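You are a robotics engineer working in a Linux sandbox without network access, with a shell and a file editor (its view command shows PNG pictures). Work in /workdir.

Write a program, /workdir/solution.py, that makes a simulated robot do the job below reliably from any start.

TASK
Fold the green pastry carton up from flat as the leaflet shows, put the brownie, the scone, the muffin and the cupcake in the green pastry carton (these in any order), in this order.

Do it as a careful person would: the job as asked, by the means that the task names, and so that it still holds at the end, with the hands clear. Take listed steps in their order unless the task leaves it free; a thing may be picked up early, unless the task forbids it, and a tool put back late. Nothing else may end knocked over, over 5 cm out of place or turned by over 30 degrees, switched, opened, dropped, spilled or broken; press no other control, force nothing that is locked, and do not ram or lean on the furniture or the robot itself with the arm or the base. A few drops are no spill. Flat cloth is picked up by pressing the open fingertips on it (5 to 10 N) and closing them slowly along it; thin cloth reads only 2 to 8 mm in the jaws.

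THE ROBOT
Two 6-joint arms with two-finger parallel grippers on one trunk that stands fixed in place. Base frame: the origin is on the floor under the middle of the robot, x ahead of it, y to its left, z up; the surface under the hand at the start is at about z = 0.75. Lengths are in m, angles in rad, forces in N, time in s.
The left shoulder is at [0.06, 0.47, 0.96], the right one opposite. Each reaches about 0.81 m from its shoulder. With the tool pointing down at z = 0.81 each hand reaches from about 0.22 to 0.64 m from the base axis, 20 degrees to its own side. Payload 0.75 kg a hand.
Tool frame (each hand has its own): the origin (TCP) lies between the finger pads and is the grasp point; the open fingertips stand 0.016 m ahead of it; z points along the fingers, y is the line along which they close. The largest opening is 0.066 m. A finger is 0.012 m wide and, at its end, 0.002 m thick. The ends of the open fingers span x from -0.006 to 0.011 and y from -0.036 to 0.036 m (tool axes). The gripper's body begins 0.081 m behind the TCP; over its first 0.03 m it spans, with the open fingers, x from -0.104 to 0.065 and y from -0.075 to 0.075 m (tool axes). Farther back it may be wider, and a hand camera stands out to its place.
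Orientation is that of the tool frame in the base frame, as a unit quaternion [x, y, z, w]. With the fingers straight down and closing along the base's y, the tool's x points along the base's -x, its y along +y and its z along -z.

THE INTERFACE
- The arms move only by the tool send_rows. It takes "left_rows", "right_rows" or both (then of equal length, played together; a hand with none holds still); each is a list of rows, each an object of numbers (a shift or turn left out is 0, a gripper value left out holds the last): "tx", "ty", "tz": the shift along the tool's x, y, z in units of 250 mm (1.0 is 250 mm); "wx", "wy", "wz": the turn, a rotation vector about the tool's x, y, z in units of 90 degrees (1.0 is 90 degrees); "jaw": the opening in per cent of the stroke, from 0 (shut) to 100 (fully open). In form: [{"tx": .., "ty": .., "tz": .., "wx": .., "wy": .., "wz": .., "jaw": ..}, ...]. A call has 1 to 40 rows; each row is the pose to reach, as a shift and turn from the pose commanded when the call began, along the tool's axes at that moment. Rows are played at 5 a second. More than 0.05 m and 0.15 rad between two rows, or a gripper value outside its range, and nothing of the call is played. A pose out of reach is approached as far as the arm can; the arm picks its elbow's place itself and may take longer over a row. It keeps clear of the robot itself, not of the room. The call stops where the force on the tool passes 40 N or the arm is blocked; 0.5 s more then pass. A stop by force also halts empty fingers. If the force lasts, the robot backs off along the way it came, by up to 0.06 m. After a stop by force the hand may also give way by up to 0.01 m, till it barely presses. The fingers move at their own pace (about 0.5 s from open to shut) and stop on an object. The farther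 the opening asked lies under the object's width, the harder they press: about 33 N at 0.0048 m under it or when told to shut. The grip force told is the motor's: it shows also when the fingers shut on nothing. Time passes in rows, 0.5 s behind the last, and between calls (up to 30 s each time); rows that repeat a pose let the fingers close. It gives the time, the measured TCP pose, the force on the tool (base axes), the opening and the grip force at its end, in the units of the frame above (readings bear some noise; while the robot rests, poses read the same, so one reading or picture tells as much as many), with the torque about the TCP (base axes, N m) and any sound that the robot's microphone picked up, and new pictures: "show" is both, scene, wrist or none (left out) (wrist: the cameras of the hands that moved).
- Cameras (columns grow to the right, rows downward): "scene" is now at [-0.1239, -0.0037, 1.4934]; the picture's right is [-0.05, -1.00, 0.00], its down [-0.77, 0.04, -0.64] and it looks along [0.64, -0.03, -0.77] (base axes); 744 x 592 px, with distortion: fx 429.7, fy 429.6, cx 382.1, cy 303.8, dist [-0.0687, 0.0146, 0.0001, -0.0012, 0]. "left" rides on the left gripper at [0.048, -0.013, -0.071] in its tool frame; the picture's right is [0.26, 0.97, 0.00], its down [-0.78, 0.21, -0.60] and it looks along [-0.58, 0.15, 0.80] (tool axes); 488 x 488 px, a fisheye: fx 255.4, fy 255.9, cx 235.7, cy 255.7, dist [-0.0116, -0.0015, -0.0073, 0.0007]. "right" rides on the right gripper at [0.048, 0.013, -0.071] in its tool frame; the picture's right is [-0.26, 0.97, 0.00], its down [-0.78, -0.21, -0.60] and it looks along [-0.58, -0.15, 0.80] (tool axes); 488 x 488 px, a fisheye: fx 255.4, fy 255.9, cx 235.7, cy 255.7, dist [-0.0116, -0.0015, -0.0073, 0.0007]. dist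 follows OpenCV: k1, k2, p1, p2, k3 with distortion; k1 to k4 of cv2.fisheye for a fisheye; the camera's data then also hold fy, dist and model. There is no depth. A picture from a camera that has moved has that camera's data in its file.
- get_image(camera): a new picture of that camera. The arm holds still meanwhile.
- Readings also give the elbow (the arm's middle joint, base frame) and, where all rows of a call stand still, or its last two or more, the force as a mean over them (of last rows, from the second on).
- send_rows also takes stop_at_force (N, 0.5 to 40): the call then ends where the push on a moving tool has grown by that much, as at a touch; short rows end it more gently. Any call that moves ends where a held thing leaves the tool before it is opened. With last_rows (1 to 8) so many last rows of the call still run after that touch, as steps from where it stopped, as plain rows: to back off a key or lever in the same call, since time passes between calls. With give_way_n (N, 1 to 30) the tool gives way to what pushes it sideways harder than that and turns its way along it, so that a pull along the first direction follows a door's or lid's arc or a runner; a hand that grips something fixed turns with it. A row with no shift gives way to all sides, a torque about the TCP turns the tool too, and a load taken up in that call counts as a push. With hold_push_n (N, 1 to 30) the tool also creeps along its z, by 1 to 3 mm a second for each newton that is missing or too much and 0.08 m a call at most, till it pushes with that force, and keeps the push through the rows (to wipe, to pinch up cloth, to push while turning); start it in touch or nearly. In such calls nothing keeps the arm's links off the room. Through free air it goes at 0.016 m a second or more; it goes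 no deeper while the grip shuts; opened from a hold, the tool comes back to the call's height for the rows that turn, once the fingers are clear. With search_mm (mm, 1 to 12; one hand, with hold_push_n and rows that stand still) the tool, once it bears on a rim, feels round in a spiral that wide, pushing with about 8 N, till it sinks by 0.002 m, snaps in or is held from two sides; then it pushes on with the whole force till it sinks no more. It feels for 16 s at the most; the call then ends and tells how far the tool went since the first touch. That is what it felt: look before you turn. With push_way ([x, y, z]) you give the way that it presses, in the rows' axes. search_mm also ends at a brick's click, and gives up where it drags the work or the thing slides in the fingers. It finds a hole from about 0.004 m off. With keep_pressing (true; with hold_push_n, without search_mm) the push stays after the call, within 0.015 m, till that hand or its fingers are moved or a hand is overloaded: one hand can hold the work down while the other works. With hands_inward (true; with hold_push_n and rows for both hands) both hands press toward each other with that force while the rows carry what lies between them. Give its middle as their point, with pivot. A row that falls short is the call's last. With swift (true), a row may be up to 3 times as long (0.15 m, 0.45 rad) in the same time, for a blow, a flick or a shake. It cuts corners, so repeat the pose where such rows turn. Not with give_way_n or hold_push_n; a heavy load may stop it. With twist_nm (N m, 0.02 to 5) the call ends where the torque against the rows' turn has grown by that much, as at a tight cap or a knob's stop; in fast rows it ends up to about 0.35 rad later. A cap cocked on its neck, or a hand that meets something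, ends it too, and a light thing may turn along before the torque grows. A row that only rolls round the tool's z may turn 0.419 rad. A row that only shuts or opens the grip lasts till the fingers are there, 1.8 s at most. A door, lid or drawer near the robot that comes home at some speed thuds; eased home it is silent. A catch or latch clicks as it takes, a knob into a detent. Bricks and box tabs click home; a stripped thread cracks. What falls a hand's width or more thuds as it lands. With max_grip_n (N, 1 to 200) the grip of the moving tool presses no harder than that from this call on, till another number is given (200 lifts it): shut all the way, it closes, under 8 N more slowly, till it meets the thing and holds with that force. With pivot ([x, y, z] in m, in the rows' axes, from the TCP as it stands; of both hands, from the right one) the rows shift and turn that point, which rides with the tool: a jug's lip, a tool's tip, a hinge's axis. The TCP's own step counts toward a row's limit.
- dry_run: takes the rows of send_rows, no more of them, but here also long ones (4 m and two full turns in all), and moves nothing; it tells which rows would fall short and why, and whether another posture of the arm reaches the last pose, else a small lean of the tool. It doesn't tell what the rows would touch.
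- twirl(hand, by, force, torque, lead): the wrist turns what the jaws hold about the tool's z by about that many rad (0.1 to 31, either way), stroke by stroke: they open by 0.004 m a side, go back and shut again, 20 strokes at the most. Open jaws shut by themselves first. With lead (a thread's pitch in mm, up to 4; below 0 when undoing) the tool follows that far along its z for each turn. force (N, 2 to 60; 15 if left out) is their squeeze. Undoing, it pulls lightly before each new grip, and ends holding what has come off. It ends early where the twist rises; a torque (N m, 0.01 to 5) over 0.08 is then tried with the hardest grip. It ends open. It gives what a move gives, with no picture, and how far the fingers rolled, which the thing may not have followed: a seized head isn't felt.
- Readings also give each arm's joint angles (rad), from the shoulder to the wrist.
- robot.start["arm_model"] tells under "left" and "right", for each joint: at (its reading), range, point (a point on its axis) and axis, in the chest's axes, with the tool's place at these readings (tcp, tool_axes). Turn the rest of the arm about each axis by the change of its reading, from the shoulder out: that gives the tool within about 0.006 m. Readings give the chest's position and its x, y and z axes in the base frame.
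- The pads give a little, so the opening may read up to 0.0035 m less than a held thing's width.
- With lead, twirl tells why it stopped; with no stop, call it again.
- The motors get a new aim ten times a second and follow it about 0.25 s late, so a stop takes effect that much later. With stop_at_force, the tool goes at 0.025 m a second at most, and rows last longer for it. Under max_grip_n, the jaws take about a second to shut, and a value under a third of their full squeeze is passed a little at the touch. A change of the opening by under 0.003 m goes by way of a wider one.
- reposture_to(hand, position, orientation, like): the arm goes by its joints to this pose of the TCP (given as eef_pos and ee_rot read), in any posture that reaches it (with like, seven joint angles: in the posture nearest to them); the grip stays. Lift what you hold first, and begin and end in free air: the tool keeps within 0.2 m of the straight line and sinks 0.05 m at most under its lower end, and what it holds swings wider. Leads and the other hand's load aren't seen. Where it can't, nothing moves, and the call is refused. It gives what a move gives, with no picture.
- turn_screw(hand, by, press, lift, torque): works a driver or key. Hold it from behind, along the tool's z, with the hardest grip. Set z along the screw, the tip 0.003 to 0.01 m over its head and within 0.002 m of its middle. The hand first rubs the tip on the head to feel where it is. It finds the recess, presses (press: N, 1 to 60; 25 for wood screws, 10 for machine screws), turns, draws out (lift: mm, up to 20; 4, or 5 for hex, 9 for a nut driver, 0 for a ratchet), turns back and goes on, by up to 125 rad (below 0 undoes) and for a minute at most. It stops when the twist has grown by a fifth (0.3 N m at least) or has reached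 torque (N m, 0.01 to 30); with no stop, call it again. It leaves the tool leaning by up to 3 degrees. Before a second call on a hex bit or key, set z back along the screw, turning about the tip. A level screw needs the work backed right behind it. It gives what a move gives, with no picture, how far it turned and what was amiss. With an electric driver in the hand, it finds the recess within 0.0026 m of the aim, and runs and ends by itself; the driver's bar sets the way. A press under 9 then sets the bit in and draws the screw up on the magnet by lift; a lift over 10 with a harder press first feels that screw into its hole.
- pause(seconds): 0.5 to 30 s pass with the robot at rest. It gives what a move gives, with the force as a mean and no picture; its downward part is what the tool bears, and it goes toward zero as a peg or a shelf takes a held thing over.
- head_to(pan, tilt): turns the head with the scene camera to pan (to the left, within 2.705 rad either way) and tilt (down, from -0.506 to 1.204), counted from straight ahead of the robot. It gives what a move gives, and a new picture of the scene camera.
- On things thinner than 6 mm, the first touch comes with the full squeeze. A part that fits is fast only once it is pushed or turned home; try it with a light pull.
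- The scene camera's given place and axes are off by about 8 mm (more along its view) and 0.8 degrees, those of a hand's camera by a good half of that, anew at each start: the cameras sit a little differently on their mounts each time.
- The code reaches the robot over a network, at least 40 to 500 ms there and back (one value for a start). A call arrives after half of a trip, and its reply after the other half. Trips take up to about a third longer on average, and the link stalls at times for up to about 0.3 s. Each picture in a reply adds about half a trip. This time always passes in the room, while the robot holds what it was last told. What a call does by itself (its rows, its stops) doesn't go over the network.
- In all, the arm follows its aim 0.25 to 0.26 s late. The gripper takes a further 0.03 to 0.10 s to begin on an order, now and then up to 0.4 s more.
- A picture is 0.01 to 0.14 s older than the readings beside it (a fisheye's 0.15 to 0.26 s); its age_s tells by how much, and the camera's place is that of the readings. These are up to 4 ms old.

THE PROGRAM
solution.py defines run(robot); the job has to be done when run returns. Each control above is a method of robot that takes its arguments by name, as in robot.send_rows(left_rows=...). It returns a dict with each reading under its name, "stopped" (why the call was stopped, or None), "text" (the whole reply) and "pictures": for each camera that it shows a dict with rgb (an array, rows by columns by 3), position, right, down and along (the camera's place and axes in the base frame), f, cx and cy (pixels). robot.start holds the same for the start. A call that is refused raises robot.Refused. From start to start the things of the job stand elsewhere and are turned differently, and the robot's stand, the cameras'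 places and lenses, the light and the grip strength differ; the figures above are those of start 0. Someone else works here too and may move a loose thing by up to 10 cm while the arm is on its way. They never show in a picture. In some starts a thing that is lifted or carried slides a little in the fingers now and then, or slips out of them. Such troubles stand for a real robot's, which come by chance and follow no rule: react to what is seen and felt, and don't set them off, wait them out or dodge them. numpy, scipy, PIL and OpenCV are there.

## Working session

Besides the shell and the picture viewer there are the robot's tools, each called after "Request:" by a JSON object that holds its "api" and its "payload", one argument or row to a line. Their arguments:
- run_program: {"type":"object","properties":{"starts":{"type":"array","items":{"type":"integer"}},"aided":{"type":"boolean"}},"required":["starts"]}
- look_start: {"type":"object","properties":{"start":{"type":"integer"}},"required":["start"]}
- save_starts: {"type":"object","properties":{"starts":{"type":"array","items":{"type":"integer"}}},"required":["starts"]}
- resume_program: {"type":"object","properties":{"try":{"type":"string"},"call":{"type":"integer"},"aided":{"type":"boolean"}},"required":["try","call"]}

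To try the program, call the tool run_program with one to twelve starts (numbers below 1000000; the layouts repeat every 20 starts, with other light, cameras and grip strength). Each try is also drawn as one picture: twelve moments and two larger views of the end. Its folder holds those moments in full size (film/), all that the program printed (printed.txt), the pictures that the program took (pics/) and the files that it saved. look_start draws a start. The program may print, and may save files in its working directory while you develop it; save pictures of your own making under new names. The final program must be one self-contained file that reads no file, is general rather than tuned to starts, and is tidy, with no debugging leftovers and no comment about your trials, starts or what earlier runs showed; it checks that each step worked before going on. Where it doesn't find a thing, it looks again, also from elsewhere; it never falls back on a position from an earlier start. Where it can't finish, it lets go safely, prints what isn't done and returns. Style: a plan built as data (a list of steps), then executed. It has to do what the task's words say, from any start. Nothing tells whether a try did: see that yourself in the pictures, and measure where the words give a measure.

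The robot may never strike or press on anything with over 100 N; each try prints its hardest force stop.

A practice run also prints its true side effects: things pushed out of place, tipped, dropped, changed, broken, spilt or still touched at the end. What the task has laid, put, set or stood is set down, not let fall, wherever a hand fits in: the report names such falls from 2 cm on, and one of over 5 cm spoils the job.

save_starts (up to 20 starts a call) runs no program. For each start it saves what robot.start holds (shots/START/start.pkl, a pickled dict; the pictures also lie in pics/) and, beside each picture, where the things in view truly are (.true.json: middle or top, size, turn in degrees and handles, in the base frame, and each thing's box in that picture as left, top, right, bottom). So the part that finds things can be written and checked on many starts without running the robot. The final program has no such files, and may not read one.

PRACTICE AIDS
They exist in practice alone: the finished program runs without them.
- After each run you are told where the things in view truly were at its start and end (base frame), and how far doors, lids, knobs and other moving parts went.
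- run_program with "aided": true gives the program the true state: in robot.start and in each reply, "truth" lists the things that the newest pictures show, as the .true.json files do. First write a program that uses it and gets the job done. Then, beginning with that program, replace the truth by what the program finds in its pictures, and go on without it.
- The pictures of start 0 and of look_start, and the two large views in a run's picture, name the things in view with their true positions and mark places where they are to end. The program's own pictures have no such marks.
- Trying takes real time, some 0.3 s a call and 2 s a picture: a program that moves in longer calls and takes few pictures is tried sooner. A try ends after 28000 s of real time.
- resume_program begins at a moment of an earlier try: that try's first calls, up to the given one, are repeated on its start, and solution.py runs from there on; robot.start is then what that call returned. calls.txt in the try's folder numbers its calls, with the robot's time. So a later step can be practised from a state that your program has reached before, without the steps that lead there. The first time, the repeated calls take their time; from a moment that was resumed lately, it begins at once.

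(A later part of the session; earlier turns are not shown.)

```bash
cd /workdir; cat src/c_carton.py src/e_room.py src/f_strokes.py
```

```text
# ------------------------------------------------------------ carton model
# Carton frame: u toward the back wall, v toward the left end, z up from the table.

CARD = 1.5
WALL_HINGE, EAR_HINGE, OUTER_HINGE = 61.0, 98.5, 100.8
WALL, OUTER, TOP, INNER = 42.2, 42.2, 4.6, 40.7
BACK, FRONT, LEFT, RIGHT = 1, -1, 1, -1

# A panel's outline runs counter-clockwise, as (along its hinge, away from it).
# Each side of it is a fold, a plain edge, or a cut edge that shows the card's tan flutes.
Panel = namedtuple("Panel", "parent origin along out outline sides")


def trapezium(root, tip, length):
    return [(-root, 0), (root, 0), (tip, length), (-tip, length)]


def carton_panels():
    panels = {}
    for su in (BACK, FRONT):
        panels["wall", su] = Panel(None, vec(su * WALL_HINGE, 0, CARD / 2), -su * EY, su * EX,
                                   trapezium(EAR_HINGE, EAR_HINGE, WALL), "ffcf")
        for sv in (LEFT, RIGHT):
            way = -su * sv
            outline = [(-way * h, s) for h, s in ((2.2, 0), (41, 0), (38, 33.5), (24.5, 57), (7, 57), (2.2, 53))]
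            panels["ear", su, sv] = Panel(
                ("wall", su), vec(way * EAR_HINGE, 0, 0), -way * EY, way * EX,
                outline if way < 0 else [outline[1], outline[0]] + outline[:1:-1], "fccccc")
    for sv in (LEFT, RIGHT):
        panels["outer", sv] = Panel(None, vec(0, sv * OUTER_HINGE, CARD / 2), sv * EX, sv * EY,
                                    trapezium(61.7, 61.7, OUTER), "fpfp")
        panels["top", sv] = Panel(("outer", sv), vec(0, OUTER, 0), EX, EY, trapezium(59, 59, TOP), "fpfp")
        panels["inner", sv] = Panel(("top", sv), vec(0, TOP, 0), EX, EY, trapezium(59, 56, INNER), "fpcp")
    return panels


PANELS = carton_panels()
HINGE = {name: index for index, name in enumerate(PANELS)}
SLOTS = [[(su * a, sv * b) for a, b in ((19.5, 94.1), (19.5, 98.2), (45.2, 98.2), (45.2, 94.1))][::su * sv]
         for su in (1, -1) for sv in (1, -1)]


def panel_poses(angles):
    """Origin and axes (along, out, inner side) of each panel, for an array of sets of hinge angles."""
    angles = np.atleast_2d(angles) * DEG
    poses = {None: (np.zeros((len(angles), 3)), np.broadcast_to(np.eye(3), (len(angles), 3, 3)))}
    for (name, panel), angle in zip(PANELS.items(), angles.T):
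        origin, axes = poses[panel.parent]
        c, s = np.cos(angle)[:, None], np.sin(angle)[:, None]
        own = np.stack([panel.along + 0 * c, c * panel.out + s * UP, c * UP - s * panel.out], -1)
        poses[name] = origin + axes @ panel.origin, axes @ own
    return poses



def panel_corners(angles):
    """The corners of all panels at one set of hinge angles."""
    poses = panel_poses(angles)
    return np.concatenate([poses[name][0] + np.array(panel.outline) @ poses[name][1][0, :, :2].T
                           for name, panel in PANELS.items()])

# ---------------------------------------------------------------- the table

def hull(way):
    """Points round the fingers, the gripper's body, its camera and the wrist."""
    half = (STROKE if way.gap is None else way.gap) / 2
    points = [(a * (5 + 0.3 * h), b * (half + 2 + 0.42 * h), -h) for h in (0, 12, 40, 70) for a in (1, -1) for b in (1, -1)]
    for xs, ys, zs in (((-22, 18), (-75, 75), (-97, -121)), ((62,), (-35, 35), (-71, -101)),
                       ((-107,), (-25, 25), (-95, -146)), ((-50, 50), (-50, 50), (-216,))):
        points += [(x, y, z) for x in xs for y in ys for z in zs]
    return way.place + np.array(points) @ way.axes.T


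def wrist_bend(wrists, pointing):
    """Angle between forearm and tool for wrists at places about the shoulder; near zero the wrist loses a freedom."""
    span, level = np.linalg.norm(wrists, axis=1), np.linalg.norm(wrists[:, :2], axis=1)
    slope = (np.arccos(np.clip((FOREARM ** 2 + span ** 2 - UPPER_ARM ** 2) / (2 * FOREARM * span), -1, 1))
             - np.arctan2(wrists[:, 2], level))
    return np.arccos(np.cos(slope) * (wrists[:, :2] @ pointing[:2]) / level - np.sin(slope) * pointing[2]) / DEG


@dataclass
class Room:
    """The free part of the dark work strip: its back edge (x) and the nearest things on either side (y).

    near is how much nearer to the robot the hand reads than it is."""

    back: float
    left: float
    right: float
    near: float = 0.0

    DEPTH, REACH = 270, 597

    def slack(self, frame, ways, shifts, card=(), side="left"):
        """For each shift of the frame, by how much hand and card keep clear of everything and within reach."""
        dx, dy = np.atleast_2d(shifts).T
        x, y, z = (frame.to_base(np.concatenate([hull(way) for way in ways] + list(card))) - UP * TABLE).T
        margins = [self.left - 4 - y.max() - dy]
        if z.min() < 76:
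            margins += [self.back + 16 - x[z < 76].max() - dx,
                        (y + np.interp(z, (14, 20, 60, 76), (0, 15, 15, 200))).min() + dy - self.right]
        if len(card):
            margins.append(min(frame.x - 70, x[z < 8].min() + 30) + dx - (self.back - self.DEPTH))
        for way in ways:
            tip, axes = frame.to_base(way.place), frame.axes @ way.axes
            wrist = tip - axes[:, 2] * (HAND + TIP[2]) - shoulder(side)
            wrist = np.stack([wrist[0] + dx, wrist[1] + dy, wrist[2] + 0 * dx], 1)
            margins += [self.REACH - np.linalg.norm(wrist, axis=1), (wrist_bend(wrist, axes[:, 2]) - 13) * 3]
            if way.place[2] < 100:
                nearest = np.interp(abs(axes[0, 1]), (0, 0.7), (230, 246)) + 120 * max(0, axes[0, 2])
                margins.append(tip[0] + dx - nearest - self.near)
            if way.place[2] < 20:
                margins.append(tip[0] + dx - abs(axes[0, 1]) * way.gap / 2 - 14 - (self.back - self.DEPTH))
        return np.min(margins, 0)

    def best_shift(self, frame, ways, enough, card=(), side="left"):
        """The shortest shift of the frame that gives enough slack, or else the most, and that slack."""
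        shifts = np.mgrid[-160:161:4, -300:301:4].reshape(2, -1).T
        slack = self.slack(frame, ways, shifts, card, side)
        best = np.argmax(np.minimum(slack, enough) - 0.02 * np.linalg.norm(shifts, axis=1))
        return shifts[best], slack[best]

    def fit_in(self, frame, way, side="left"):
        """A way through free air, shifted as little as it needs to be clear and within reach."""
        shift = self.best_shift(frame, [way], 12, side=side)[0]
        return way._replace(place=way.place + vec(*shift, 0) @ frame.axes)


def find_room(view, cues, blank):
    """Measures the free part of the strip about the blank, in a picture of the scene camera."""
    cell, half = 4, (280, 520)
    values, _ = table_map(view, cues.all, Frame(blank.x, blank.y), half, cell, 0)
    plain, light = np.abs(values[..., 0]) < 0.14, values[..., 2]
    row, column = half[0] // cell, half[1] // cell
    level = np.median(light[row - 10:row + 10, column - 20:column + 20])
    dark = (plain & (light < level - 0.15))[:, column - 110:column + 60].mean(1)
    drop = [dark[k - 3:k].mean() - dark[k:k + 3].mean() for k in range(row + 12, len(dark) - 3)]
    edge = row + 12 + int(np.argmax(drop))
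    band = slice(max(0, edge - 48), edge - 3)
    strip = np.percentile(light[band][plain[band]], 25)
    things = cv2.morphologyEx((plain & (light > (strip + level) / 2 + 0.2))[band].astype(np.uint8), cv2.MORPH_OPEN,
                              np.ones((3, 3), np.uint8)).any(0)
    things[[0, -1]] = True
    left = column + int(np.argmax(things[column:]))
    right = column - int(np.argmax(things[column::-1]))
    return Room(blank.x + (edge - 0.5 - row) * cell, blank.y + (left - 0.5 - column) * cell,
                blank.y + (right + 0.5 - column) * cell)


# ---------------------------------------------------------- folding strokes
# One finger (A) stands on the card and holds it down while the other (B) moves the flap.

FULL_GRIP, SAFE = 200, 88


def tool_yaw(azimuth):
    """Turn of the tool, out of the two that close along an azimuth, that suits the left wrist."""
    return wrap(azimuth - 90 + 50, 180) - 50


def straddle(anchor, azimuth, yaw, width, roll, gap=None, push=0.0, share=0.0, pitch=0.0):
    """Finger A at the anchor, B a width away along the azimuth and raised by the roll.

    The push bears on A, or by share on a point toward B. The pitch leans the hand about the line between them."""
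    tilt = turn(np.cross(heading(azimuth), UP), roll) @ turn(heading(azimuth), pitch)
    span = tilt @ heading(azimuth) * width
    return Way(anchor + span / 2, tilt @ turn(UP, yaw) @ DOWN, width if gap is None else gap, push,
               anchor + span * share)


def small_steps(keys, sizes):
    """Rows along a polyline of keys, none longer than the given sizes in the first columns."""
    keys = np.array(keys, float)
    lengths = (np.abs(np.diff(keys[:, :len(sizes)], axis=0)) / sizes).max(1)
    along = np.concatenate([[0], np.cumsum(np.maximum(lengths, 1e-3))])
    stops = np.linspace(0, along[-1], max(1, int(along[-1])) + 1)[1:]
    return np.stack([np.interp(stops, along, column) for column in keys.T], 1)


def jaws_later(ways):
    """The jaws are quicker than the arm, so they are told each opening one row later."""
    return [way._replace(gap=before.gap) for way, before in zip(ways[1:] + ways[-1:], ways)]


def touch_width(gap, length, angle, roll):
    """Opening at which B touches a flap that stands at an angle, with A a gap behind its hinge."""
    x, z = gap + length * cos(angle), length * sin(angle)
    width = x * cos(roll) + z * sin(roll) - 0.105 * max(z * cos(roll) - x * sin(roll), 0)
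    if angle > 84 + roll:
        width = max(width, (gap * sin(angle) + CARD / 2) / sin(angle - roll))
    return width


class Stroke:
    """A run of moves of one hand in the carton's frame. Its envelope is the ways that need the most room."""

    def perform(self, arm, carton):
        """Returns whether the stroke ran to its end."""
        self.arm, self.carton = arm, carton
        try:
            self.run()
        except Halt:
            self.let_go()
            return False
        return True

    def play(self, ways, **options):
        self.arm.follow(self.carton, ways, **options)

    def approach(self, way):
        """Comes down to a way from above."""
        high = way.place + UP * max(8, SAFE - way.place[2])
        self.arm.hurry(self.carton, way._replace(place=high), grip=FULL_GRIP)
        self.arm.move(self.carton, way.place, step=15, hold=1)

    def leave(self, ways):
        """Plays the last ways and then rises straight up."""
        last = ways[-1]
        heights = np.linspace(last.place[2], SAFE, 2 + int(max(0, SAFE - last.place[2]) / 18))[1:]
        rise = [Way(vec(*last.place[:2], z), last.axes, last.gap) for z in heights if z > last.place[2]]
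        self.play(ways + rise, grip=FULL_GRIP)

    def let_go(self):
        """After a stop: opens away from the lower finger, then rises."""
        (finger, across), width = self.arm.lower_finger(self.carton), self.arm.width
        axes = self.arm.pose(self.carton)[1]
        for steps in (((1, 5), (2, 12), (3, 20), (5, 28)), ((10, 28), (22, 28)), ((45, 28), (68, 28), (SAFE, 28))):
            gaps = [(lift, min(STROKE, width + wider)) for lift, wider in steps]
            try:
                self.play([Way(finger + across * gap / 2 + UP * lift, axes, gap) for lift, gap in gaps], grip=FULL_GRIP)
            except Halt:
                continue


@dataclass
class Lever(Stroke):
    """Raises a flap: pinches its edge against the anchor, rolls the hand, then closes to overfold it."""

    hinge: tuple
    azimuth: float
    gap: float
    length: float
    angle: float
    roll_to: float
    fold_to: float = None
    end_roll: float = None
    push: float = 16
    grip: float = 6
    spare: float = 4
    hover: float = 48
    chunk: float = 14
    pitch: float = 0

    def way(self, roll, width, gap=None, push=0.0, share=0.0, lift=0.0):
        pitch = self.pitch * max(roll, 0) / self.roll_to
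        anchor = vec(*self.hinge, 0.5 + 2 * sin(max(roll, 0)) + 4 * sin(abs(pitch)) + lift)
        anchor -= heading(self.azimuth) * self.gap
        return straddle(anchor, self.azimuth, tool_yaw(self.azimuth), width, roll, gap, push, share, pitch)

    def width_at(self, angle, roll):
        return touch_width(self.gap, self.length, angle, roll)

    def opening(self):
        return min(STROKE - 0.5, self.gap + max(0, self.length * cos(self.angle)) + self.spare + 5 * (self.angle > 80))

    def envelope(self):
        width = 35 if self.fold_to else self.width_at(self.roll_to + 8, self.roll_to)
        return [self.way(0, self.opening()), self.way(0, self.opening(), lift=SAFE),
                self.way(0.75 * self.roll_to, width + 8), self.way(self.roll_to, width)]

    def ease(self):
        self.push = max(11, self.push - 0.7 * max(0, np.linalg.norm(self.arm.force) - 26))

    def landing(self, roll, share=0.0):
        """Hovers over the anchor, and returns the ways down and into the push."""
        width = self.opening()
        self.approach(self.way(roll, width, lift=self.hover))
        return ([self.way(roll, width, lift=z) for z in np.linspace(self.hover, 0.5, 2 + int(self.hover / 9))[1:]]
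                + [self.way(roll, width, None, self.push * k, share) for k in (0.3, 0.7, 1, 1)])

    def run(self):
        roll, angle, jaw, slides = 2, self.angle, self.opening(), True
        if angle < 3:
            roll, angle, jaw, slides = self.ratchet(7, 1, self.catch_edge())
        elif angle < 40:
            width = self.width_at(angle, roll)
            self.play(self.landing(roll) + [self.way(roll, width + 0.5, width - 7, self.push)] * 4, grip=self.grip)
            self.arm.touches(self.carton, 1.3)
            depth = self.length * sin(angle - roll) - self.gap * sin(roll)
            roll, angle, jaw, slides = self.ratchet(roll, depth, width - 7)
        else:
            self.play(self.landing(roll))
            self.arm.touches(self.carton, 1.3)
        keys = [(roll, self.arm.width, 0.7 * self.push)]
        if self.fold_to and slides:
            keys, angle = self.overfold(roll, self.arm.width, jaw, angle), self.fold_to
        self.release(keys, angle)

    def catch_edge(self):
        """Pinches the edge of a flap that lies flat and lifts it a little, till it holds. Returns the opening asked."""
        width, wide = self.width_at(0, 0) - 1.5, self.opening()
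        jaw, ways = width - 5.5, self.landing(-1.5, 0.5)
        for roll, grip in ((-1.5, 0), (-0.8, 2), (-2.2, 0), (-1.2, 3)):
            ways = ways or ([self.way(r, wide, None, 9) for r in (5, 3, 1)]
                            + [self.way(roll, wide, None, self.push * k, 0.5) for k in (0.8, 1)])
            ways += [self.way(roll, width + 2, jaw, self.push, 0.5)] * 4
            ways += [self.way(roll, width + 1, jaw, self.push, share) for share in (0.33, 0.17)]
            ways += [self.way(roll + (7 - roll) * (k / 3) ** 1.5, width, jaw, self.push) for k in range(4)]
            self.play(ways, grip=self.grip + grip)
            self.arm.touches(self.carton, 1.3)
            if self.arm.width > jaw + 1.2 and self.arm.squeeze > 1.5:
                return jaw
            ways = []
        raise Halt("the edge slips from the finger")

    def ratchet(self, roll, depth, jaw):
        """Rolls the hand with the flap's edge pinched at a depth on B.

        Returns roll, flap angle, opening asked, and whether the edge now slides along B."""
        def angle_at(r):
            return r + math.asin(np.clip((depth + self.gap * sin(r)) / self.length, -1, 1)) / DEG

        slides = False
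        while roll < self.roll_to and not slides:
            self.ease()
            rolls = np.linspace(roll, min(self.roll_to, roll + self.chunk), 4)
            widths = np.array([self.width_at(angle_at(r), r) for r in rolls])
            widths += self.arm.width - widths[0]
            if widths[-1] - 5 < jaw:
                jaw = min(jaw - 3.5, widths[-1] - 6)
            self.play([self.way(r, w, jaw, self.push + r / 10) for r, w in zip(rolls[1:], widths[1:])], grip=self.grip)
            roll, ahead = rolls[-1], widths[-1] - self.arm.width
            slides = bool(self.fold_to) and angle_at(roll) - roll > (26 if ahead > 3 else 42)
            if depth < 6 and self.arm.width < jaw + 1:
                break
        angle = angle_at(roll)
        if slides:
            angle = max(angle, min(a for a in range(20, 120) if self.width_at(a, roll) < self.arm.width or a == 119))
        return roll, angle, jaw, slides

    def overfold(self, roll, width, jaw, angle):
        """Closes B onto the flap's back. Returns the keys of the way back."""
        keys, first_roll = [(roll, width, 0, 0)], roll
        long_arm = self.gap > self.length
        for a in np.linspace(angle, self.fold_to, 25)[1:]:
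            roll = min(first_roll + (a - angle) * 0.9, self.roll_to, max(first_roll, a - 42))
            if self.end_roll:
                roll = min(roll, np.interp(a, (90, 130), (self.roll_to, self.end_roll)))
            if long_arm:
                roll = min(roll, atan2(30 * sin(a) + CARD, self.gap + 30 * cos(a)))
            width = min(width, self.width_at(a, roll))
            keys.append((roll, width, np.interp(a, (145, 160), (0, 5)) * long_arm, 0.6 * max(0, -cos(a))))
        rows = small_steps(keys, (5, 3.4))
        before = self.way(*keys[0][:2], jaw)
        for part in np.array_split(rows, max(2, len(rows) // 4)):
            self.ease()
            ways = [self.way(r, w, min(jaw, w - 1), self.push - less, share) for r, w, less, share in part]
            self.play(jaws_later([before] + ways), grip=FULL_GRIP)
            before = ways[-1]
        width = self.arm.width
        return [(roll, width, 7)] + [
            (r, w, 6) for r, w, _, _ in keys[::-1] if w > width + 2 and r >= min(roll, 20)]

    def release(self, keys, angle):
        need = self.gap + self.length * max(0, cos(0.48 * (angle - 12))) + 5
        roll = max(4, min(keys[-1][0], 15, math.acos(min(1, need / STROKE)) / DEG))
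        width = min(STROKE, max(need / cos(roll), keys[-1][1] + 4))
        middle = [key for key in keys[1:] if key[1] < width - 8] or [(keys[0][0], min(width, keys[0][1] + 10), 8)]
        rows = [keys[0], *small_steps(keys[:1] + middle + [(roll, width, 7)], (6, 4.5))]
        ways = jaws_later([self.way(r, w, None, push) for r, w, push in rows])
        self.leave(ways + [self.way(roll, width, None, 3), self.way(roll, width, lift=3)])


@dataclass
class Knuckle(Lever):
    """Stands the inner wall up, then pinches its root and lifts it, so that the narrow top is creased too."""

    # B's rise and its way inward
    PATH = ((0.8, 0.7), (1.6, 1), (2.4, 1.5), (3.2, 2.2), (4, 3.2), (4.6, 4.5), (5, 6))

    def envelope(self):
        return [self.way(0, self.opening()), self.way(0, self.opening(), lift=SAFE), self.way(18, 36)]

    def reach(self):
        """How far out B stands."""
        place, axes = self.arm.pose(self.carton)
        return place @ heading(self.azimuth) + abs(axes[:, 1] @ heading(self.azimuth)) * self.arm.width / 2

    def run(self):
        self.play(self.landing(2))
        self.arm.touches(self.carton, 1.3)
        wide, near = self.opening(), self.gap + 3.5
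        ways = [self.way(np.interp(width, (near, wide - 8), (0, 2)), width, None, self.push)
                for width in np.linspace(wide, near, int((wide - near) / 3.4) + 1)]
        self.play(jaws_later(ways) + ways[-1:])
        for jaw in self.gap - vec(3, 7, 11):
            self.play([self.way(0, jaw + 2, jaw, self.push)] * 4, grip=5)
            if self.arm.width > jaw + 0.8:
                break
        root, start = self.arm.width, self.reach()
        keys = [(atan2(up, root - inward), math.hypot(up, root - inward)) for up, inward in self.PATH]
        roll, jaw = keys[-1][0], root - 9
        self.play([self.way(r, width - 2, jaw, self.push + 3) for r, width in keys], grip=12)
        for _ in range(2):
            if start - self.reach() < 5.5:
                roll, jaw = roll + 2, jaw - 3.4
                self.play([self.way(roll, self.arm.width - 4, jaw, self.push + 3)] * 2, grip=13)
        self.release([(roll, self.arm.width, 7)], 150)


@dataclass
class Scissor(Stroke):
    """Shuts the jaws on a half-raised flap while the hand rises: A climbs its face until it is clamped upright."""

    hinge: tuple
    azimuth: float
    length: float
    angle: float
    hover: float = 48

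    PUSH, PART = 8, 3

    def way(self, width, climb, up, gap=None, push=0.0):
        return straddle(vec(*self.hinge, up) + heading(self.azimuth) * climb, self.azimuth, tool_yaw(self.azimuth),
                        width, 0, gap, push)

    def opening(self):
        return self.length * cos(self.angle) + 9

    def envelope(self):
        return [self.way(self.opening(), -3, up) for up in (1, SAFE)] + [self.way(36, -6, 24)]

    def run(self):
        width, depth = self.opening(), self.length * sin(self.angle) - 0.5
        self.approach(self.way(width, -2, self.hover))
        self.play([self.way(width, -2, z) for z in np.linspace(self.hover, 1.5, 2 + int(self.hover / 9))[1:]]
                  + [self.way(width, -2, 1, push=5)] * 3)
        self.arm.touches(self.carton, 1.4)
        ways = [self.way(width, -2, 1, push=5)]
        for width in np.arange(self.length * cos(self.angle), 1, -3.4):
            share = self.length / math.hypot(width, depth) - 1
            ways += [self.way(width, width * share, depth * share + 1, push=5 - 3 * (width < 2 * depth))] * (1 + (share > 0.8))
        top = self.length - depth
        ways += [self.way(1.5, -0.75, top + lift, 0, push) for lift, push in ((3, 0), (3, 0), (1, 4), (0, 8), (0, 8), (0, 3))]
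        ways = jaws_later(ways)
        for first in range(0, len(ways), self.PART):
            self.play(ways[first:first + self.PART])
        self.leave([self.way(gap, -gap / 6, top) for gap in (12, 24, 36, 36)])


class EarSweep(Stroke):
    """Swings B round the anchor, from outside an ear to well past its folded place."""

    # (inward from the long wall, outward from the ear's hinge)
    ANCHOR = (12, -37)
    PATH = ((-37, 3), (-24, 14), (-11, 21), (2, 22), (14, 18), (22, 8), (25, -4), (22, -14), (18, -20), (15, -23))
    ROLL, PUSH = 10, 16

    def __init__(self, su, sv):
        self.anchor, *path = [vec(su * (WALL_HINGE - n), sv * (EAR_HINGE + out), 0.5)
                              for n, out in (self.ANCHOR, *self.PATH)]
        spans = np.array(path) - self.anchor
        azimuths = np.unwrap(np.arctan2(spans[:, 1], spans[:, 0])) / DEG
        self.keys = list(zip(azimuths, np.linalg.norm(spans, axis=1) / cos(self.ROLL)))
        middle = (azimuths[0] + azimuths[-1]) / 2
        self.twist = tool_yaw(middle) - middle

    def way(self, azimuth, width, push=0.0, lift=0.0):
        return straddle(self.anchor + UP * lift, azimuth, azimuth + self.twist, width, self.ROLL, None, push)

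    def envelope(self):
        return [self.way(*key) for key in self.keys] + [self.way(*self.keys[0], lift=SAFE)]

    def run(self):
        first = self.keys[0]
        self.approach(self.way(*first, lift=50))
        sweep = [self.way(*key, self.PUSH) for key in small_steps(self.keys, (6, 3.4))]
        self.play([self.way(*first, lift=z) for z in (39, 27, 15, 5, 0.5)]
                  + [self.way(*first, self.PUSH * k) for k in (0.5, 1, 1)] + sweep[:len(sweep) // 2])
        self.play(sweep[len(sweep) // 2:] + sweep[-1:], grip=8)
        back = [self.way(*key, 9) for key in small_steps(self.keys[:3:-1], (8, 5))]
        self.leave(back + [self.way(*self.keys[4], 3), self.way(*self.keys[4], lift=2.5)])


@dataclass
class Drag(Stroke):
    """Slides the flat blank with both fingertips pressed on its floor."""

    target: Frame

    def way(self, place, push=0.0):
        return straddle(place - 30 * EY, 90, 0, 60, 0, None, push, 0.5)

    def envelope(self):
        return [self.way(UP)]

    def run(self):
        shift = self.carton.from_base(self.target.origin) * 1.25
        shift *= min(1, 80 / (np.linalg.norm(shift) + 1))
        start = vec(np.clip(275 - self.carton.x, -shift[0] / 8, 38), 0, 1)
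        end = start + shift
        self.approach(self.way(start + 8 * UP))
        slide = [self.way(start + shift * k, 12) for k in np.linspace(0, 1, 2 + int(np.linalg.norm(shift) / 7))]
        self.leave([self.way(start + 3 * UP), self.way(start, 6)] + slide
                   + [slide[-1], self.way(end, 6), self.way(end + 3 * UP)])


@dataclass
class Carry(Stroke):
    """Clamps a long wall, which also stands it upright, and slides the carton to a target frame."""

    target: Frame
    su: int
    angle: float

    def envelope(self):
        lean = max(0, WALL * cos(self.angle))
        return [Way(vec(self.su * (WALL_HINGE + lean / 2), 0, z), turn(UP, -90) @ DOWN, 24 + lean) for z in (24, SAFE)]

    def run(self):
        aside, axes, wide = self.envelope()[0][:3]
        clamp = vec(self.su * WALL_HINGE, 0, 24)
        self.approach(Way(aside + 28 * UP, axes, wide))
        ways = [Way(aside + UP * z, axes, wide) for z in (18, 8, 0)]
        ways += [Way(aside + (clamp - aside) * k, axes, wide * (1 - k)) for k in (0.3, 0.6, 1, 1, 1)]
        shift, yaw = self.carton.from_base(self.target.origin), wrap(self.target.yaw - self.carton.yaw)
        for k in np.linspace(0, 1, 2 + int(max(np.linalg.norm(shift) / 12, abs(yaw) / 4))):
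            ways.append(Way(turn(UP, yaw * k) @ clamp + shift * k + 0.5 * UP, turn(UP, yaw * k) @ axes, 0))
        self.play(ways + ways[-1:], grip=FULL_GRIP)
        self.leave([ways[-1]._replace(gap=gap) for gap in (12, 26, 26)])


@dataclass
class RollOver(Stroke):
    """Rolls a creased end wall over the ears and pushes its tabs home.

    Points are (outward from the wall's hinge, up). The slope is the inner wall's, downward from the level."""

    sv: int
    outer: float
    crease: float

    RADIUS, LATE_RADIUS, SPAN, PART = 33, 26, 58, 40

    def way(self, a, b_out, push=0.0, spare=0.0, roll=0.0):
        width = b_out - a[0]
        return straddle(vec(0, self.sv * (OUTER_HINGE + a[0]), a[1]), 90 * self.sv, tool_yaw(90 * self.sv),
                        width, roll, max(0, width + spare), push, 0.3)

    def on_inner_wall(self, outer, slope, radius):
        top = outer + (180 + slope - outer) * 0.53
        out = OUTER * cos(outer) + TOP * cos(top) - radius * cos(slope) - CARD / 2 * sin(slope)
        up = OUTER * sin(outer) + TOP * sin(top) - radius * sin(slope) + CARD / 2 * (1 + cos(slope))
        return vec(out, up)

    def envelope(self):
        first, low = self.on_inner_wall(self.outer, self.outer + self.crease - 180, self.RADIUS), vec(-36, 10)
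        return [self.way(first, first[0] + self.SPAN), self.way(low, low[0] + self.SPAN)]

    def play_parts(self, ways, **options):
        for first in range(0, len(ways), self.PART):
            self.play(ways[first:first + self.PART], **options)

    def run(self):
        self.arm.heard = ""
        self.hook()
        self.clamp_home()

    def hook(self):
        """A bears on the inner wall, which levers the outer wall upright, and then B closes in behind it."""
        first = self.outer + self.crease - 180
        a = self.on_inner_wall(self.outer, first, self.RADIUS)
        self.approach(self.way(a + (0, 9), a[0] + self.SPAN))
        ways = [self.way(a + (0, 4), a[0] + self.SPAN)]
        for slope in np.linspace(first, 30, 4 + int((30 - first) / 5)):
            outer = max(np.interp(slope, (first, -5), (self.outer, self.outer + 7)),
                        np.interp(slope, (-15, -5, 1.3, 7.5, 20, 33), (40, 58, 66, 72, 80, 84)))
            a = self.on_inner_wall(outer, slope, np.interp(slope, (2, 25), (self.RADIUS, self.LATE_RADIUS)))
            ways.append(self.way(a, a[0] + self.SPAN, 1))
        for slope, b_out in ((37, 24), (44, 17), (50, 11), (56, 6), (62, 3), (67, 1.5), (72, 0.75), (72, 0.75)):
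            ways.append(self.way(self.on_inner_wall(min(89, 80 + slope / 7.5), slope, self.LATE_RADIUS), b_out, 2))
        self.play_parts(jaws_later(ways))

    def clamp_home(self):
        """Squeezes both walls together, strokes the inner one down and lets go."""
        shut, outside = -TOP - CARD / 2, CARD / 2
        self.play_parts([self.way(self.on_inner_wall(90, slope, self.LATE_RADIUS), outside, 2, -12)
                         for slope in (78, 84, 90, 90, 90, 90)], grip=7)
        for grip, keys in ((9, [(16, 4), (16, 8), (16, 8), (15, 12), (15, 12), (14, 15), (13, 15), (12, 17), (11, 17)]),
                           (FULL_GRIP, [(11, 12)] * 4)):
            if "click" not in self.arm.heard:
                self.play_parts([self.way((shut, up), outside, push, -6) for up, push in keys], grip=grip)
        for roll in (3, 6, 9):
            if "click" not in self.arm.heard:
                self.play([self.way((shut, 9), outside, 15, -9, roll)] * 2)
        self.leave([self.way((shut, 11), outside, 0, -6)]
                   + [self.way((shut - 0.7 * k, 11 + 0.3 * k), outside + 0.3 * k) for k in (4, 12, 24, 36, 50, 50)])


@dataclass
class Press(Stroke):
    """Presses on the top of a rolled end, whose tabs already stand in their slots, till they click."""

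    sv: int

    def way(self, up, push=0.0):
        return straddle(vec(-25, self.sv * (OUTER_HINGE - TOP), up), 0, tool_yaw(0), 50, 0, None, push, 0.5)

    def envelope(self):
        return [self.way(up) for up in (42, SAFE)]

    def run(self):
        self.arm.heard = ""
        self.approach(self.way(52))
        self.play([self.way(48), self.way(45, 3), self.way(44, 8), self.way(43.5, 13), self.way(43.5, 13)])
        for push in (18, 23):
            if "click" not in self.arm.heard:
                self.play([self.way(43.5, push)] * 3)
        self.leave([self.way(44, 4), self.way(48)])
```

```bash
cd /workdir; cat src/g_job.py src/dev.py src/x3.py; cat build.sh res.sh s.sh g.sh
```

```text
# ------------------------------------------------------------------ the job

BASE = Frame()
PARKED = {side: Way(vec(330, 520 * sign, 300 if side == "left" else 260), DOWN) for side, sign in SIDE.items()}
CAMERA_SEAT, CAMERA_LOOK = vec(45, -13, -87), vec(-0.32, 0.08, 0.89)
# Turn of the tool, direction and size of its lean, and the camera's distance.
CALIBRATION_VIEWS = ((0, 0, 0, 230), (0, 0, -20, 210), (-60, 90, 25, 220), (-120, 0, 0, 210), (-90, 0, 25, 200),
                     (-90, 90, -25, 210), (-155, 0, 0, 220), (0, 90, 20, 190), (60, 0, -10, 210), (0, 0, 0, 180))


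class Unfinished(Exception):
    """A step of the plan cannot be done."""


class Job:
    """The robot, and what it knows of the table and the carton."""

    def __init__(self, robot):
        self.robot = robot
        self.arms = {side: Arm(robot, side) for side in SIDE}
        self.arm = self.arms["left"]
        self.carton, self.angles, self.room = None, dict.fromkeys(PANELS, 0.0), None
        self.viewed, self.latched = None, set()

    def park(self, side):
        self.arms[side].reposture(BASE, PARKED[side])

    def find_flat(self):
        """The blank in a picture of the scene camera, with the arms out of the way."""
        for side in ("right", "left"):
            self.park(side)
        for pan, tilt in ((0.0, 0.7), (0.35, 0.8), (-0.2, 0.9)):
            picture = self.robot.head_to(pan=pan, tilt=tilt)["pictures"]["scene"]
            view, cues = View(picture), Cues(picture)
            blank, score = find_blank(view, cues, Frame(380, 200), (160, 240), range(-60, 61, 3))
            if score > 0.55:
                return view, cues, blank
        raise Unfinished("the flat carton is not to be seen")

    def calibrate_left(self):
        """Looks at the flat blank from many sides, which tells where the fingertips truly are."""
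        arm, sightings = self.arm, []
        for yaw, azimuth, lean, distance in CALIBRATION_VIEWS:
            axes = turn(np.cross(heading(azimuth), UP), lean) @ turn(UP, yaw) @ DOWN
            place = -axes @ (CAMERA_LOOK / np.linalg.norm(CAMERA_LOOK) * distance + CAMERA_SEAT)
            frame = Frame(self.carton.x, self.carton.y)
            way = self.room.fit_in(frame, Way(vec(*place[:2], max(place[2], 104)), axes, STROKE))
            try:
                arm.hurry(frame, way, hold=2, show="wrist")
            except Halt:
                continue
            picture = arm.reply["pictures"]["left"]
            cues, view = Cues(picture, "left"), arm.view(picture, arm.joints)
            for reach, turns in ((60, 12), (140, 36)):
                blank, score = find_blank(view, cues, self.carton, (reach, reach), range(-turns, turns + 1, 3))
                placed, fitted = place_camera(view, cues, blank)
                if fitted > 0.5:
                    sightings.append(Sighting(picture, arm.joints, blank.from_base(placed.place), blank.axes.T @ placed.axes))
                    self.carton = calibrate(arm, sightings, blank)[0]
                    break
        if len(sightings) < 5:
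            raise Unfinished("the hand's camera does not see the flat carton well")

    def look(self, su, sv):
        """Looks down on one side of the carton and brings what is known of it up to date."""
        if self.viewed == (su, sv):
            return
        facing = {(BACK, 0): -180, (FRONT, 0): 0, (0, LEFT): -90, (0, RIGHT): 90}[su, sv]
        for share in (1, 0.9, 0.8, 0.7, 0.5):
            axes = turn(UP, facing * share) @ DOWN
            way = self.room.fit_in(self.carton, Way(vec(85 * su, 130 * sv, 200) - axes @ CAMERA_SEAT, axes, STROKE))
            joints = self.arm.joints_for(self.carton, way)
            if joints is not None and -0.6 < joints[5] * np.sign(-facing) < 2.8:
                break
        self.arm.hurry(self.carton, way, hold=2, show="wrist", grip=FULL_GRIP)
        self.measure(self.arm.reply["pictures"]["left"], su, sv)
        self.viewed = su, sv

    def card(self):
        return [panel_corners(list(self.angles.values()))]

    def slack(self, stroke, frame=None):
        return self.room.slack(frame or self.carton, stroke.envelope(), (0, 0))[0]

    def perform(self, stroke):
        self.viewed = None
        return stroke.perform(self.arm, self.carton)

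    def make_room(self, strokes, insist):
        """Returns the stroke that has the most room, or slides the carton to where one has and returns None."""
        strokes = strokes + [replace(stroke, pitch=pitch) for stroke in strokes for pitch in (14, -14)
                             if isinstance(stroke, Lever) and stroke.roll_to > 25]
        best = max(strokes, key=lambda stroke: min(self.slack(stroke), 25) - 0.9 * abs(getattr(stroke, "pitch", 0)))
        walls = [su for su in (FRONT, BACK) if self.angles["wall", su] > 50]
        on_table = self.carton.x - 80 > self.room.back - Room.DEPTH
        if self.slack(best) > (-8 if insist else 2) and (insist or on_table and (not walls or abs(self.carton.yaw) < 12)):
            return best
        frame = Frame(self.carton.x, self.carton.y, 0 if walls else self.carton.yaw)
        options = [self.room.best_shift(frame, stroke.envelope(), 30, self.card()) for stroke in strokes]
        shift, slack = max(options, key=lambda option: min(option[1], 12) - 0.05 * np.linalg.norm(option[0]))
        if np.linalg.norm(shift) < 6 and abs(frame.yaw - self.carton.yaw) < 4:
            return best
        self.slide(Frame(frame.x + shift[0], frame.y + shift[1], frame.yaw))
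        return None

    def slide(self, target):
        """Moves the carton by a wall that stands, or else by its floor."""
        carries = [Carry(target, su, self.angles["wall", su]) for su in (FRONT, BACK) if self.angles["wall", su] > 50]
        carries = [(min(self.slack(carry), self.slack(carry, target), 10), carry) for carry in carries]
        slack, stroke = max(carries, key=lambda pair: pair[0], default=(-100, None))
        if slack < -8:
            target = Frame(target.x, target.y, self.carton.yaw)
            stroke = Drag(target)
        if self.perform(stroke):
            self.carton = target


# ------------------------------------------------------------------- steps

NAMES = {(BACK, 0): "back", (FRONT, 0): "front", (0, LEFT): "left", (0, RIGHT): "right"}


class Survey:
    text = "find the flat carton"

    def carry_out(self, job):
        view, cues, seen = job.find_flat()
        job.carton, job.room = seen, find_room(view, cues, seen)
        job.calibrate_left()
        if np.linalg.norm(job.carton.origin - seen.origin) > 35:
            view, cues, seen = job.find_flat()
        room, (dx, dy, _) = find_room(view, cues, seen), job.carton.origin - seen.origin
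        way = Way(vec(0, 0, 50), DOWN)
        read = chain("left", job.arm.joints_for(job.carton, way))
        job.room = Room(room.back + dx, room.left + dy, room.right + dy, job.carton.x - (read[0] + read[1] @ TIP)[0])


class Fold:
    """Looks, and strokes again, until a flap stands as it should."""

    tries = 10

    def carry_out(self, job):
        slides = tries = 0
        while True:
            job.look(*self.side)
            if self.done(job.angles, job, tries):
                return
            if tries == self.tries or slides > 4:
                raise Unfinished("the flap does not stay up")
            stroke = job.make_room(self.strokes(job.angles, tries), insist=slides > 2)
            if stroke is None:
                slides += 1
            else:
                self.perform(job, stroke)
                slides, tries = 0, tries + 1

    def perform(self, job, stroke):
        job.perform(stroke)


class RaiseWall(Fold):
    """A flat wall is first lifted by one of its ears, whose crease is the weaker."""

    tries = 14

    def __init__(self, su):
        self.su, self.side, self.text = su, (su, 0), f"raise the {NAMES[su, 0]} wall"

    def done(self, angles, job, tries):
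        return angles["wall", self.su] > 84

    def strokes(self, angles, tries):
        su, azimuth, wall = self.su, 90 - 90 * self.su, angles["wall", self.su]
        if 9 <= wall < 40:
            return [Scissor((su * WALL_HINGE, 0), azimuth, WALL, wall)]
        if wall >= 40:
            gap = min(45, 62 - WALL * cos(wall))
            fold_to = np.interp(gap, (20, 30, 35, 40, 43), (122, 140, 150, 156, 162)) + 0.3 * max(0, wall - 74)
            return [Lever((su * WALL_HINGE, 0), azimuth, gap, WALL, wall, 34, fold_to, push=17, spare=3.5, chunk=11)]
        ears = {sv: angles["ear", su, sv] for sv in (LEFT, RIGHT)}
        if max(ears.values()) < 12:
            return [Lever((su * 77, sv * EAR_HINGE), 90 * sv, 5, 57, max(ear, 0) * (wall < 3), 40, grip=5, chunk=18,
                          hover=30) for sv, ear in ears.items()]
        return [Lever((su * WALL_HINGE, sv * (EAR_HINGE + 23 * cos(ear))), azimuth, 21, math.hypot(39, 21 * sin(ear)),
                      atan2(21 * sin(ear), 39) + wall, 35, push=18, hover=35, chunk=18)
                for sv, ear in ears.items() if ear >= 12]


class FoldEar(Fold):
    tries = 4

    def __init__(self, su, sv):
        self.su, self.sv, self.side = su, sv, (0, sv)
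        self.text = f"fold in the {NAMES[0, sv]} {NAMES[su, 0]} ear"

    def done(self, angles, job, tries):
        return angles["ear", self.su, self.sv] > (68 if tries < 3 else 60)

    def strokes(self, angles, tries):
        return [EarSweep(self.su, self.sv)]


def crease_of(angles, sv):
    return angles["top", sv] + angles["inner", sv]


class CreaseInner(Fold):
    def __init__(self, sv):
        self.sv, self.side, self.text = sv, (0, sv), f"crease the {NAMES[0, sv]} inner wall"

    def done(self, angles, job, tries):
        return crease_of(angles, self.sv) > (68 if tries < 5 else 60)

    def strokes(self, angles, tries):
        sv, crease = self.sv, crease_of(angles, self.sv)
        hinge = (0, sv * (OUTER_HINGE + OUTER + TOP))
        if crease < 12:
            return [Lever(hinge, 90 * sv, 21, INNER, crease, 36, grip=5, chunk=16, hover=45)]
        return [Lever(hinge, 90 * sv, min(32, 61 - 42 * cos(crease)), 42, crease, 28 if crease < 40 else 17, 152, 17,
                      grip=5, spare=6)]


class RaiseOuter(Fold):
    def __init__(self, sv):
        self.sv, self.side, self.text = sv, (0, sv), f"raise the {NAMES[0, sv]} end wall"

    def done(self, angles, job, tries):
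        return angles["outer", self.sv] > (49 if tries < 5 else 44)

    def strokes(self, angles, tries):
        sv, outer = self.sv, angles["outer", self.sv]
        hinge, length = (0, sv * OUTER_HINGE), 45
        if outer < 17:
            return [Lever(hinge, 90 * sv, 10, length, outer, 46, grip=7, spare=9, hover=60)]
        gap = min(32, 61 - length * cos(outer))
        return [Lever(hinge, 90 * sv, gap, length, outer, 34, 98, grip=7, hover=60, chunk=11)]


class StandWall(Fold):
    """Folding an ear leaves its wall leaning outward, and the ear too far from the middle."""

    tries = 3

    def __init__(self, su, sv):
        self.su, self.side, self.text = su, (0, sv), f"stand the {NAMES[su, 0]} wall upright"

    def done(self, angles, job, tries):
        return angles["wall", self.su] > (85 if tries < 2 else 78)

    def strokes(self, angles, tries):
        su = self.su
        return [Lever((su * WALL_HINGE, 0), 90 - 90 * su, 22, WALL, angles["wall", su], 6, 91 + 8 * tries, push=11, spare=8)]


class RollEnd(Fold):
    tries = 2

    def __init__(self, sv):
        self.sv, self.side, self.text = sv, (0, sv), f"roll the {NAMES[0, sv]} end over and lock it"

    def done(self, angles, job, tries):
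        return self.sv in job.latched and crease_of(angles, self.sv) > 165

    def strokes(self, angles, tries):
        return [RollOver(self.sv, angles["outer", self.sv], crease_of(angles, self.sv))]

    def perform(self, job, stroke):
        job.perform(stroke)
        if "click" in job.arm.heard:
            job.latched.add(self.sv)


PLAN = [
    Survey(),
    RaiseWall(BACK), RaiseWall(FRONT),
    FoldEar(BACK, LEFT), FoldEar(FRONT, LEFT), FoldEar(BACK, RIGHT), FoldEar(FRONT, RIGHT),
    CreaseInner(RIGHT), RaiseOuter(RIGHT), StandWall(BACK, RIGHT), StandWall(FRONT, RIGHT), RollEnd(RIGHT),
    CreaseInner(LEFT), RaiseOuter(LEFT), StandWall(BACK, LEFT), StandWall(FRONT, LEFT), RollEnd(LEFT),
]


# ---- development aids
import builtins, pickle, time, traceback, os
np.set_printoptions(suppress=True, linewidth=200, precision=1)
LOG = open('log.txt', 'w'); FINE = open('fine.txt', 'w')
def log(*a): builtins.print(*a, file=LOG, flush=True); fine(*a)
def fine(*a): builtins.print(*a, file=FINE, flush=True)
def things(r): return {x['name'].replace('green pastry ', ''): x for x in (r.get('truth') or [])}
def true_name(key):
    fb = {1: 'back', -1: 'front'}; lr = {1: 'left', -1: 'right'}
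    if key[0] == 'wall': return 'carton %s wall' % fb[key[1]]
    if key[0] == 'ear': return 'carton %s %s ear' % (lr[key[2]], fb[key[1]])
    return 'carton %s %s' % (lr[key[1]], {'outer': 'outer wall', 'top': 'wall top', 'inner': 'inner wall'}[key[0]])
def true_frame(T):
    c = T.get('carton')
    if c is None: return None
    P, Q = [vec(0, 0)], [np.array(c['centre'][:2]) * 1e3]; yaws = [wrap(c['yaw'] + 90, 180)]
    for key, p in ((('wall', 1), (61, 0)), (('wall', -1), (-61, 0)), (('outer', 1), (0, 100.8)), (('outer', -1), (0, -100.8))):
        t = T.get(true_name(key))
        if t: P.append(vec(*p)); Q.append(np.array(t['pivot'][:2]) * 1e3); yaws.append(wrap(atan2(t['axis'][1], t['axis'][0]) + 90 * (key[0] == 'wall'), 180))
    P, Q = np.array(P), np.array(Q)
    f = least_squares(lambda x: np.r_[((P @ turn(UP, x[2])[:2, :2].T + x[:2] - Q) / 0.3).ravel(), (np.array(yaws[:2]) - x[2]) / 0.3], [*Q[0], yaws[0]])
    return Frame(*f.x)
def show_angles(a):
    g = lambda *k: '/'.join('?' if a.get(x) is None else '%.0f' % a[x] for x in k)
    return 'W %s L e%s o%s R e%s o%s' % (g(('wall', 1), ('wall', -1)), *[s for sv in (1, -1) for s in (g(('ear', 1, sv), ('ear', -1, sv)), g(('outer', sv), ('top', sv), ('inner', sv)))])
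class Spy:
    """wraps the robot: counts calls, logs"""
    def __init__(s, robot):
        s.robot = robot; s.start = robot.start; s.Refused = robot.Refused; s.calls = 0; s.last = robot.start; s.truth = things(robot.start); s.fresh = s.truth; s.t0 = time.time(); s.job = None; s.map = None
    def angles(s, T=None):
        T = s.fresh if T is None else T
        return {k: T[true_name(k)]['now'] for k in PANELS if true_name(k) in T}
    def frame(s):
        f = true_frame(s.fresh)
        if f is None or s.map is None: return f
        t0, c0 = s.map
        return Frame(*c0.to_base(t0.from_base(f.origin))[:2], f.yaw + c0.yaw - t0.yaw)
    def __getattr__(s, name):
        def call(**k):
            s.calls += 1
            try: r = getattr(s.robot, name)(**k)
            except s.Refused as e: log('REFUSED', name, str(e)[:300]); raise
            if 'time_s' in r: s.last = r
            s.fresh = things(r); s.truth.update(s.fresh)
            extra = [l for l in r['text'].split('\n') if not (l.startswith(('left_', 'right_', 'time_s', 'chest', 'head', 'truth', 'stops so far')) or 'joints allow' in l)]
            if extra: (log if 'heard' in str(extra) or 'reach' in str(extra) else fine)('  TEXT #%d' % s.calls, [e[:160] for e in extra])
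            j = s.job
            side = 'right' if 'right_rows' in k else 'left'
            if j and j.carton and name == 'send_rows':
                arm = j.arms[side]; old = arm.reply; arm.reply = r
                p, R = arm.pose(j.carton); w = arm.width; f = s.frame()
                d = '' if f is None else 'c%.0f,%.0f,%.0f' % (*j.carton.from_base(f.origin)[:2], f.yaw - j.carton.yaw)
                fine('   #%d n%d t%.0f' % (s.calls, len(k[side + '_rows']), r['time_s']), p - R[:, 1] * w / 2, p + R[:, 1] * w / 2, 'w%.1f g%.0f F%s' % (w, r[side + '_gripper_force'], ','.join('%.0f' % x for x in arm.force)), show_angles(s.angles()), d)
                arm.reply = old
            return r
        return call
def brief(stroke):
    if isinstance(stroke, Lever): return 'Lever(%.0f,%.0f az%.0f gap%.0f a%.0f r%.0f f%s p%.0f)' % (*stroke.hinge, stroke.azimuth, stroke.gap, stroke.angle, stroke.roll_to, stroke.fold_to and round(stroke.fold_to), stroke.pitch)
    if hasattr(stroke, 'target'): return '%s(%.0f,%.0f,%.0f %s)' % (type(stroke).__name__, stroke.target.x, stroke.target.y, stroke.target.yaw, getattr(stroke, 'su', ''))
    return type(stroke).__name__
_perform = Job.perform
def perform(job, stroke):
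    log(' #%d t%.0f' % (job.robot.calls, job.robot.last['time_s']), brief(stroke), 'slack %.0f' % job.slack(stroke))
    job.last_stroke = brief(stroke)
    return _perform(job, stroke)
_init = Halt.__init__
def halt_init(self, *a): _init(self, *a); log('  HALT', str(a[0])[:60])
Halt.__init__ = halt_init
Job.perform = perform
def save_state(job, tag, **more):
    spy = job.robot
    state = dict(calls=spy.calls, carton=(job.carton.x, job.carton.y, job.carton.yaw), angles=dict(job.angles), room=(job.room.back, job.room.left, job.room.right, job.room.near), latched=set(job.latched),
                 arms={k: {n: getattr(a, n) for n in ('offsets', 'tip', 'mount', 'bias', 'drift', 'aim', 'jaw', 'command')} for k, a in job.arms.items()},
                 map=spy.map and [(f.x, f.y, f.yaw) for f in spy.map], truth=spy.fresh, known=dict(spy.truth), stroke=getattr(job, 'last_stroke', None), **more)
    pickle.dump(state, open('%s_%04d.pkl' % (tag, spy.calls), 'wb'))
def aided_measure(job, picture, su, sv):
    spy = job.robot; before = dict(carton=(job.carton.x, job.carton.y, job.carton.yaw), angles=dict(job.angles))
    f = spy.frame()
    if f is not None: job.carton = f
    job.angles.update(spy.angles())
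    log('    at %.0f,%.0f,%.0f' % (job.carton.x, job.carton.y, job.carton.yaw), show_angles(spy.angles()), 'tip%.1f' % job.arm.tip[2])
    save_state(job, 'look', picture=picture, joints=job.arm.joints, side=(su, sv), before=before)
Job.measure = aided_measure
def dev_run(robot, steps, job=None):
    spy = job.robot if job else Spy(robot)
    job = spy.job = job or Job(spy)
    for step in steps:
        log('==', step.text, '#%d t%.0f real %.0f' % (spy.calls, spy.last['time_s'], time.time() - spy.t0))
        try: step.carry_out(job)
        except (Unfinished, Halt) as e: log('FAILED', repr(e)); break
        except Exception: log(traceback.format_exc()); break
        if isinstance(step, Survey):
            f = true_frame(spy.fresh)
            if f: spy.map = (f, job.carton)
            log('  cal', job.arm.offsets / DEG, job.arm.mount[:3], 'carton %.1f %.1f %.1f' % (job.carton.x, job.carton.y, job.carton.yaw), f and 'true %.1f %.1f %.1f' % (f.x, f.y, f.yaw), 'room %.0f %.0f %.0f %.0f' % (job.room.back, job.room.left, job.room.right, job.room.near))
    log('end #%d t%.0f real %.0f' % (spy.calls, spy.last['time_s'], time.time() - spy.t0))
def resumed(robot):
    import base64
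    s = pickle.loads(base64.b64decode(STATE)); spy = Spy(robot); spy.calls = s['calls']; job = spy.job = Job(spy)
    spy.truth.update(s['known']); spy.fresh = s['truth']
    spy.map = s['map'] and tuple(Frame(*f) for f in s['map'])
    job.carton, job.angles, job.room, job.latched, job.viewed = Frame(*s['carton']), s['angles'], Room(*s['room']), s['latched'], s.get('side')
    for k, a in s['arms'].items():
        for n, v in a.items(): setattr(job.arms[k], n, v)
    return job
def go_on(robot, steps): dev_run(robot, steps, resumed(robot))
def run(robot): dev_run(robot, PLAN)
cd /workdir/src; sh ../b.sh $(ls [a-p]_*.py) dev.py "$@"
# res.sh 047_start0 35 "python body using job"  -> solution.py that goes on from look_0035.pkl
python3 - "$@" <<'P'
import sys,pickle,base64,glob
run,call,body=sys.argv[1],int(sys.argv[2]),sys.argv[3]
s=pickle.load(open(glob.glob('/workdir/runs/%s/*_%04d.pkl'%(run,call))[0],'rb'))
for k in ('picture','before'): s.pop(k,None)
open('/workdir/src/xr.py','w').write("STATE=%r\n%s\n"%(base64.b64encode(pickle.dumps(s)).decode(),body))
P
sh /workdir/build.sh xr.py
# compact summary of a run's log: s.sh 047_start2 [first line]
python3 - "$@" <<'P'
import sys,re
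L=open('/workdir/runs/%s/log.txt'%sys.argv[1]).read().split('\n'); step=''; out=[]; cur=''
for l in L[int(sys.argv[2]) if len(sys.argv)>2 else 0:]:
    if l.startswith('=='):
        step=l; out.append(l); continue
    m=re.match(r'\s+at (\S+) W (\S+) L e(\S+) o(\S+) R e(\S+) o(\S+)(.*)',l)
    if m:
        c,w,le,lo,re_,ro,rest=m.groups()
        t=('W%s e%s %s'%(w,le,re_) if 'back wall' in step or 'front wall' in step else 'W%s e%s o%s'%((w,le,lo) if 'left' in step else (w,re_,ro)))
        out[-1]+=' -> %s %s%s'%(c,t.replace('-0','0'),rest if '-t' in sys.argv else ''); continue
    if l.startswith(('  HALT','  TEXT')): out[-1]+=' ['+re.sub(r'left hand: out of reach, approached as far as the arm can: |stopped in |\(left hand\): the |stops so far.*?N','',l.strip())[:70]+']'; continue
    l=re.sub(r' t\d+','',l).replace('Lever','').replace(' fNone','').replace(' p0','').replace('slack ','s')
    out.append(re.sub(r' az-?\d+','',l))
print('\n'.join(out))
P
# g.sh run from to [w|L|R] : fine log, only calls in touch, shortened
sh /workdir/f.sh $1 $2 $3 220 | grep -v "^ at\|TEXT.*stops so far" | sed -E 's/ t[0-9]+ / /' | case ${4:-w} in w) sed -E 's/ L e([^ ]+) o[^ ]+ R e([^ ]+) o[^ ]+/ e\1 \2/';; L) sed -E 's/ L e/ e/; s/ R e[^ ]+ o[^ ]+//';; R) sed -E 's/ L e[^ ]+ o[^ ]+ R e/ e/';; esac | cut -c1-150
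```

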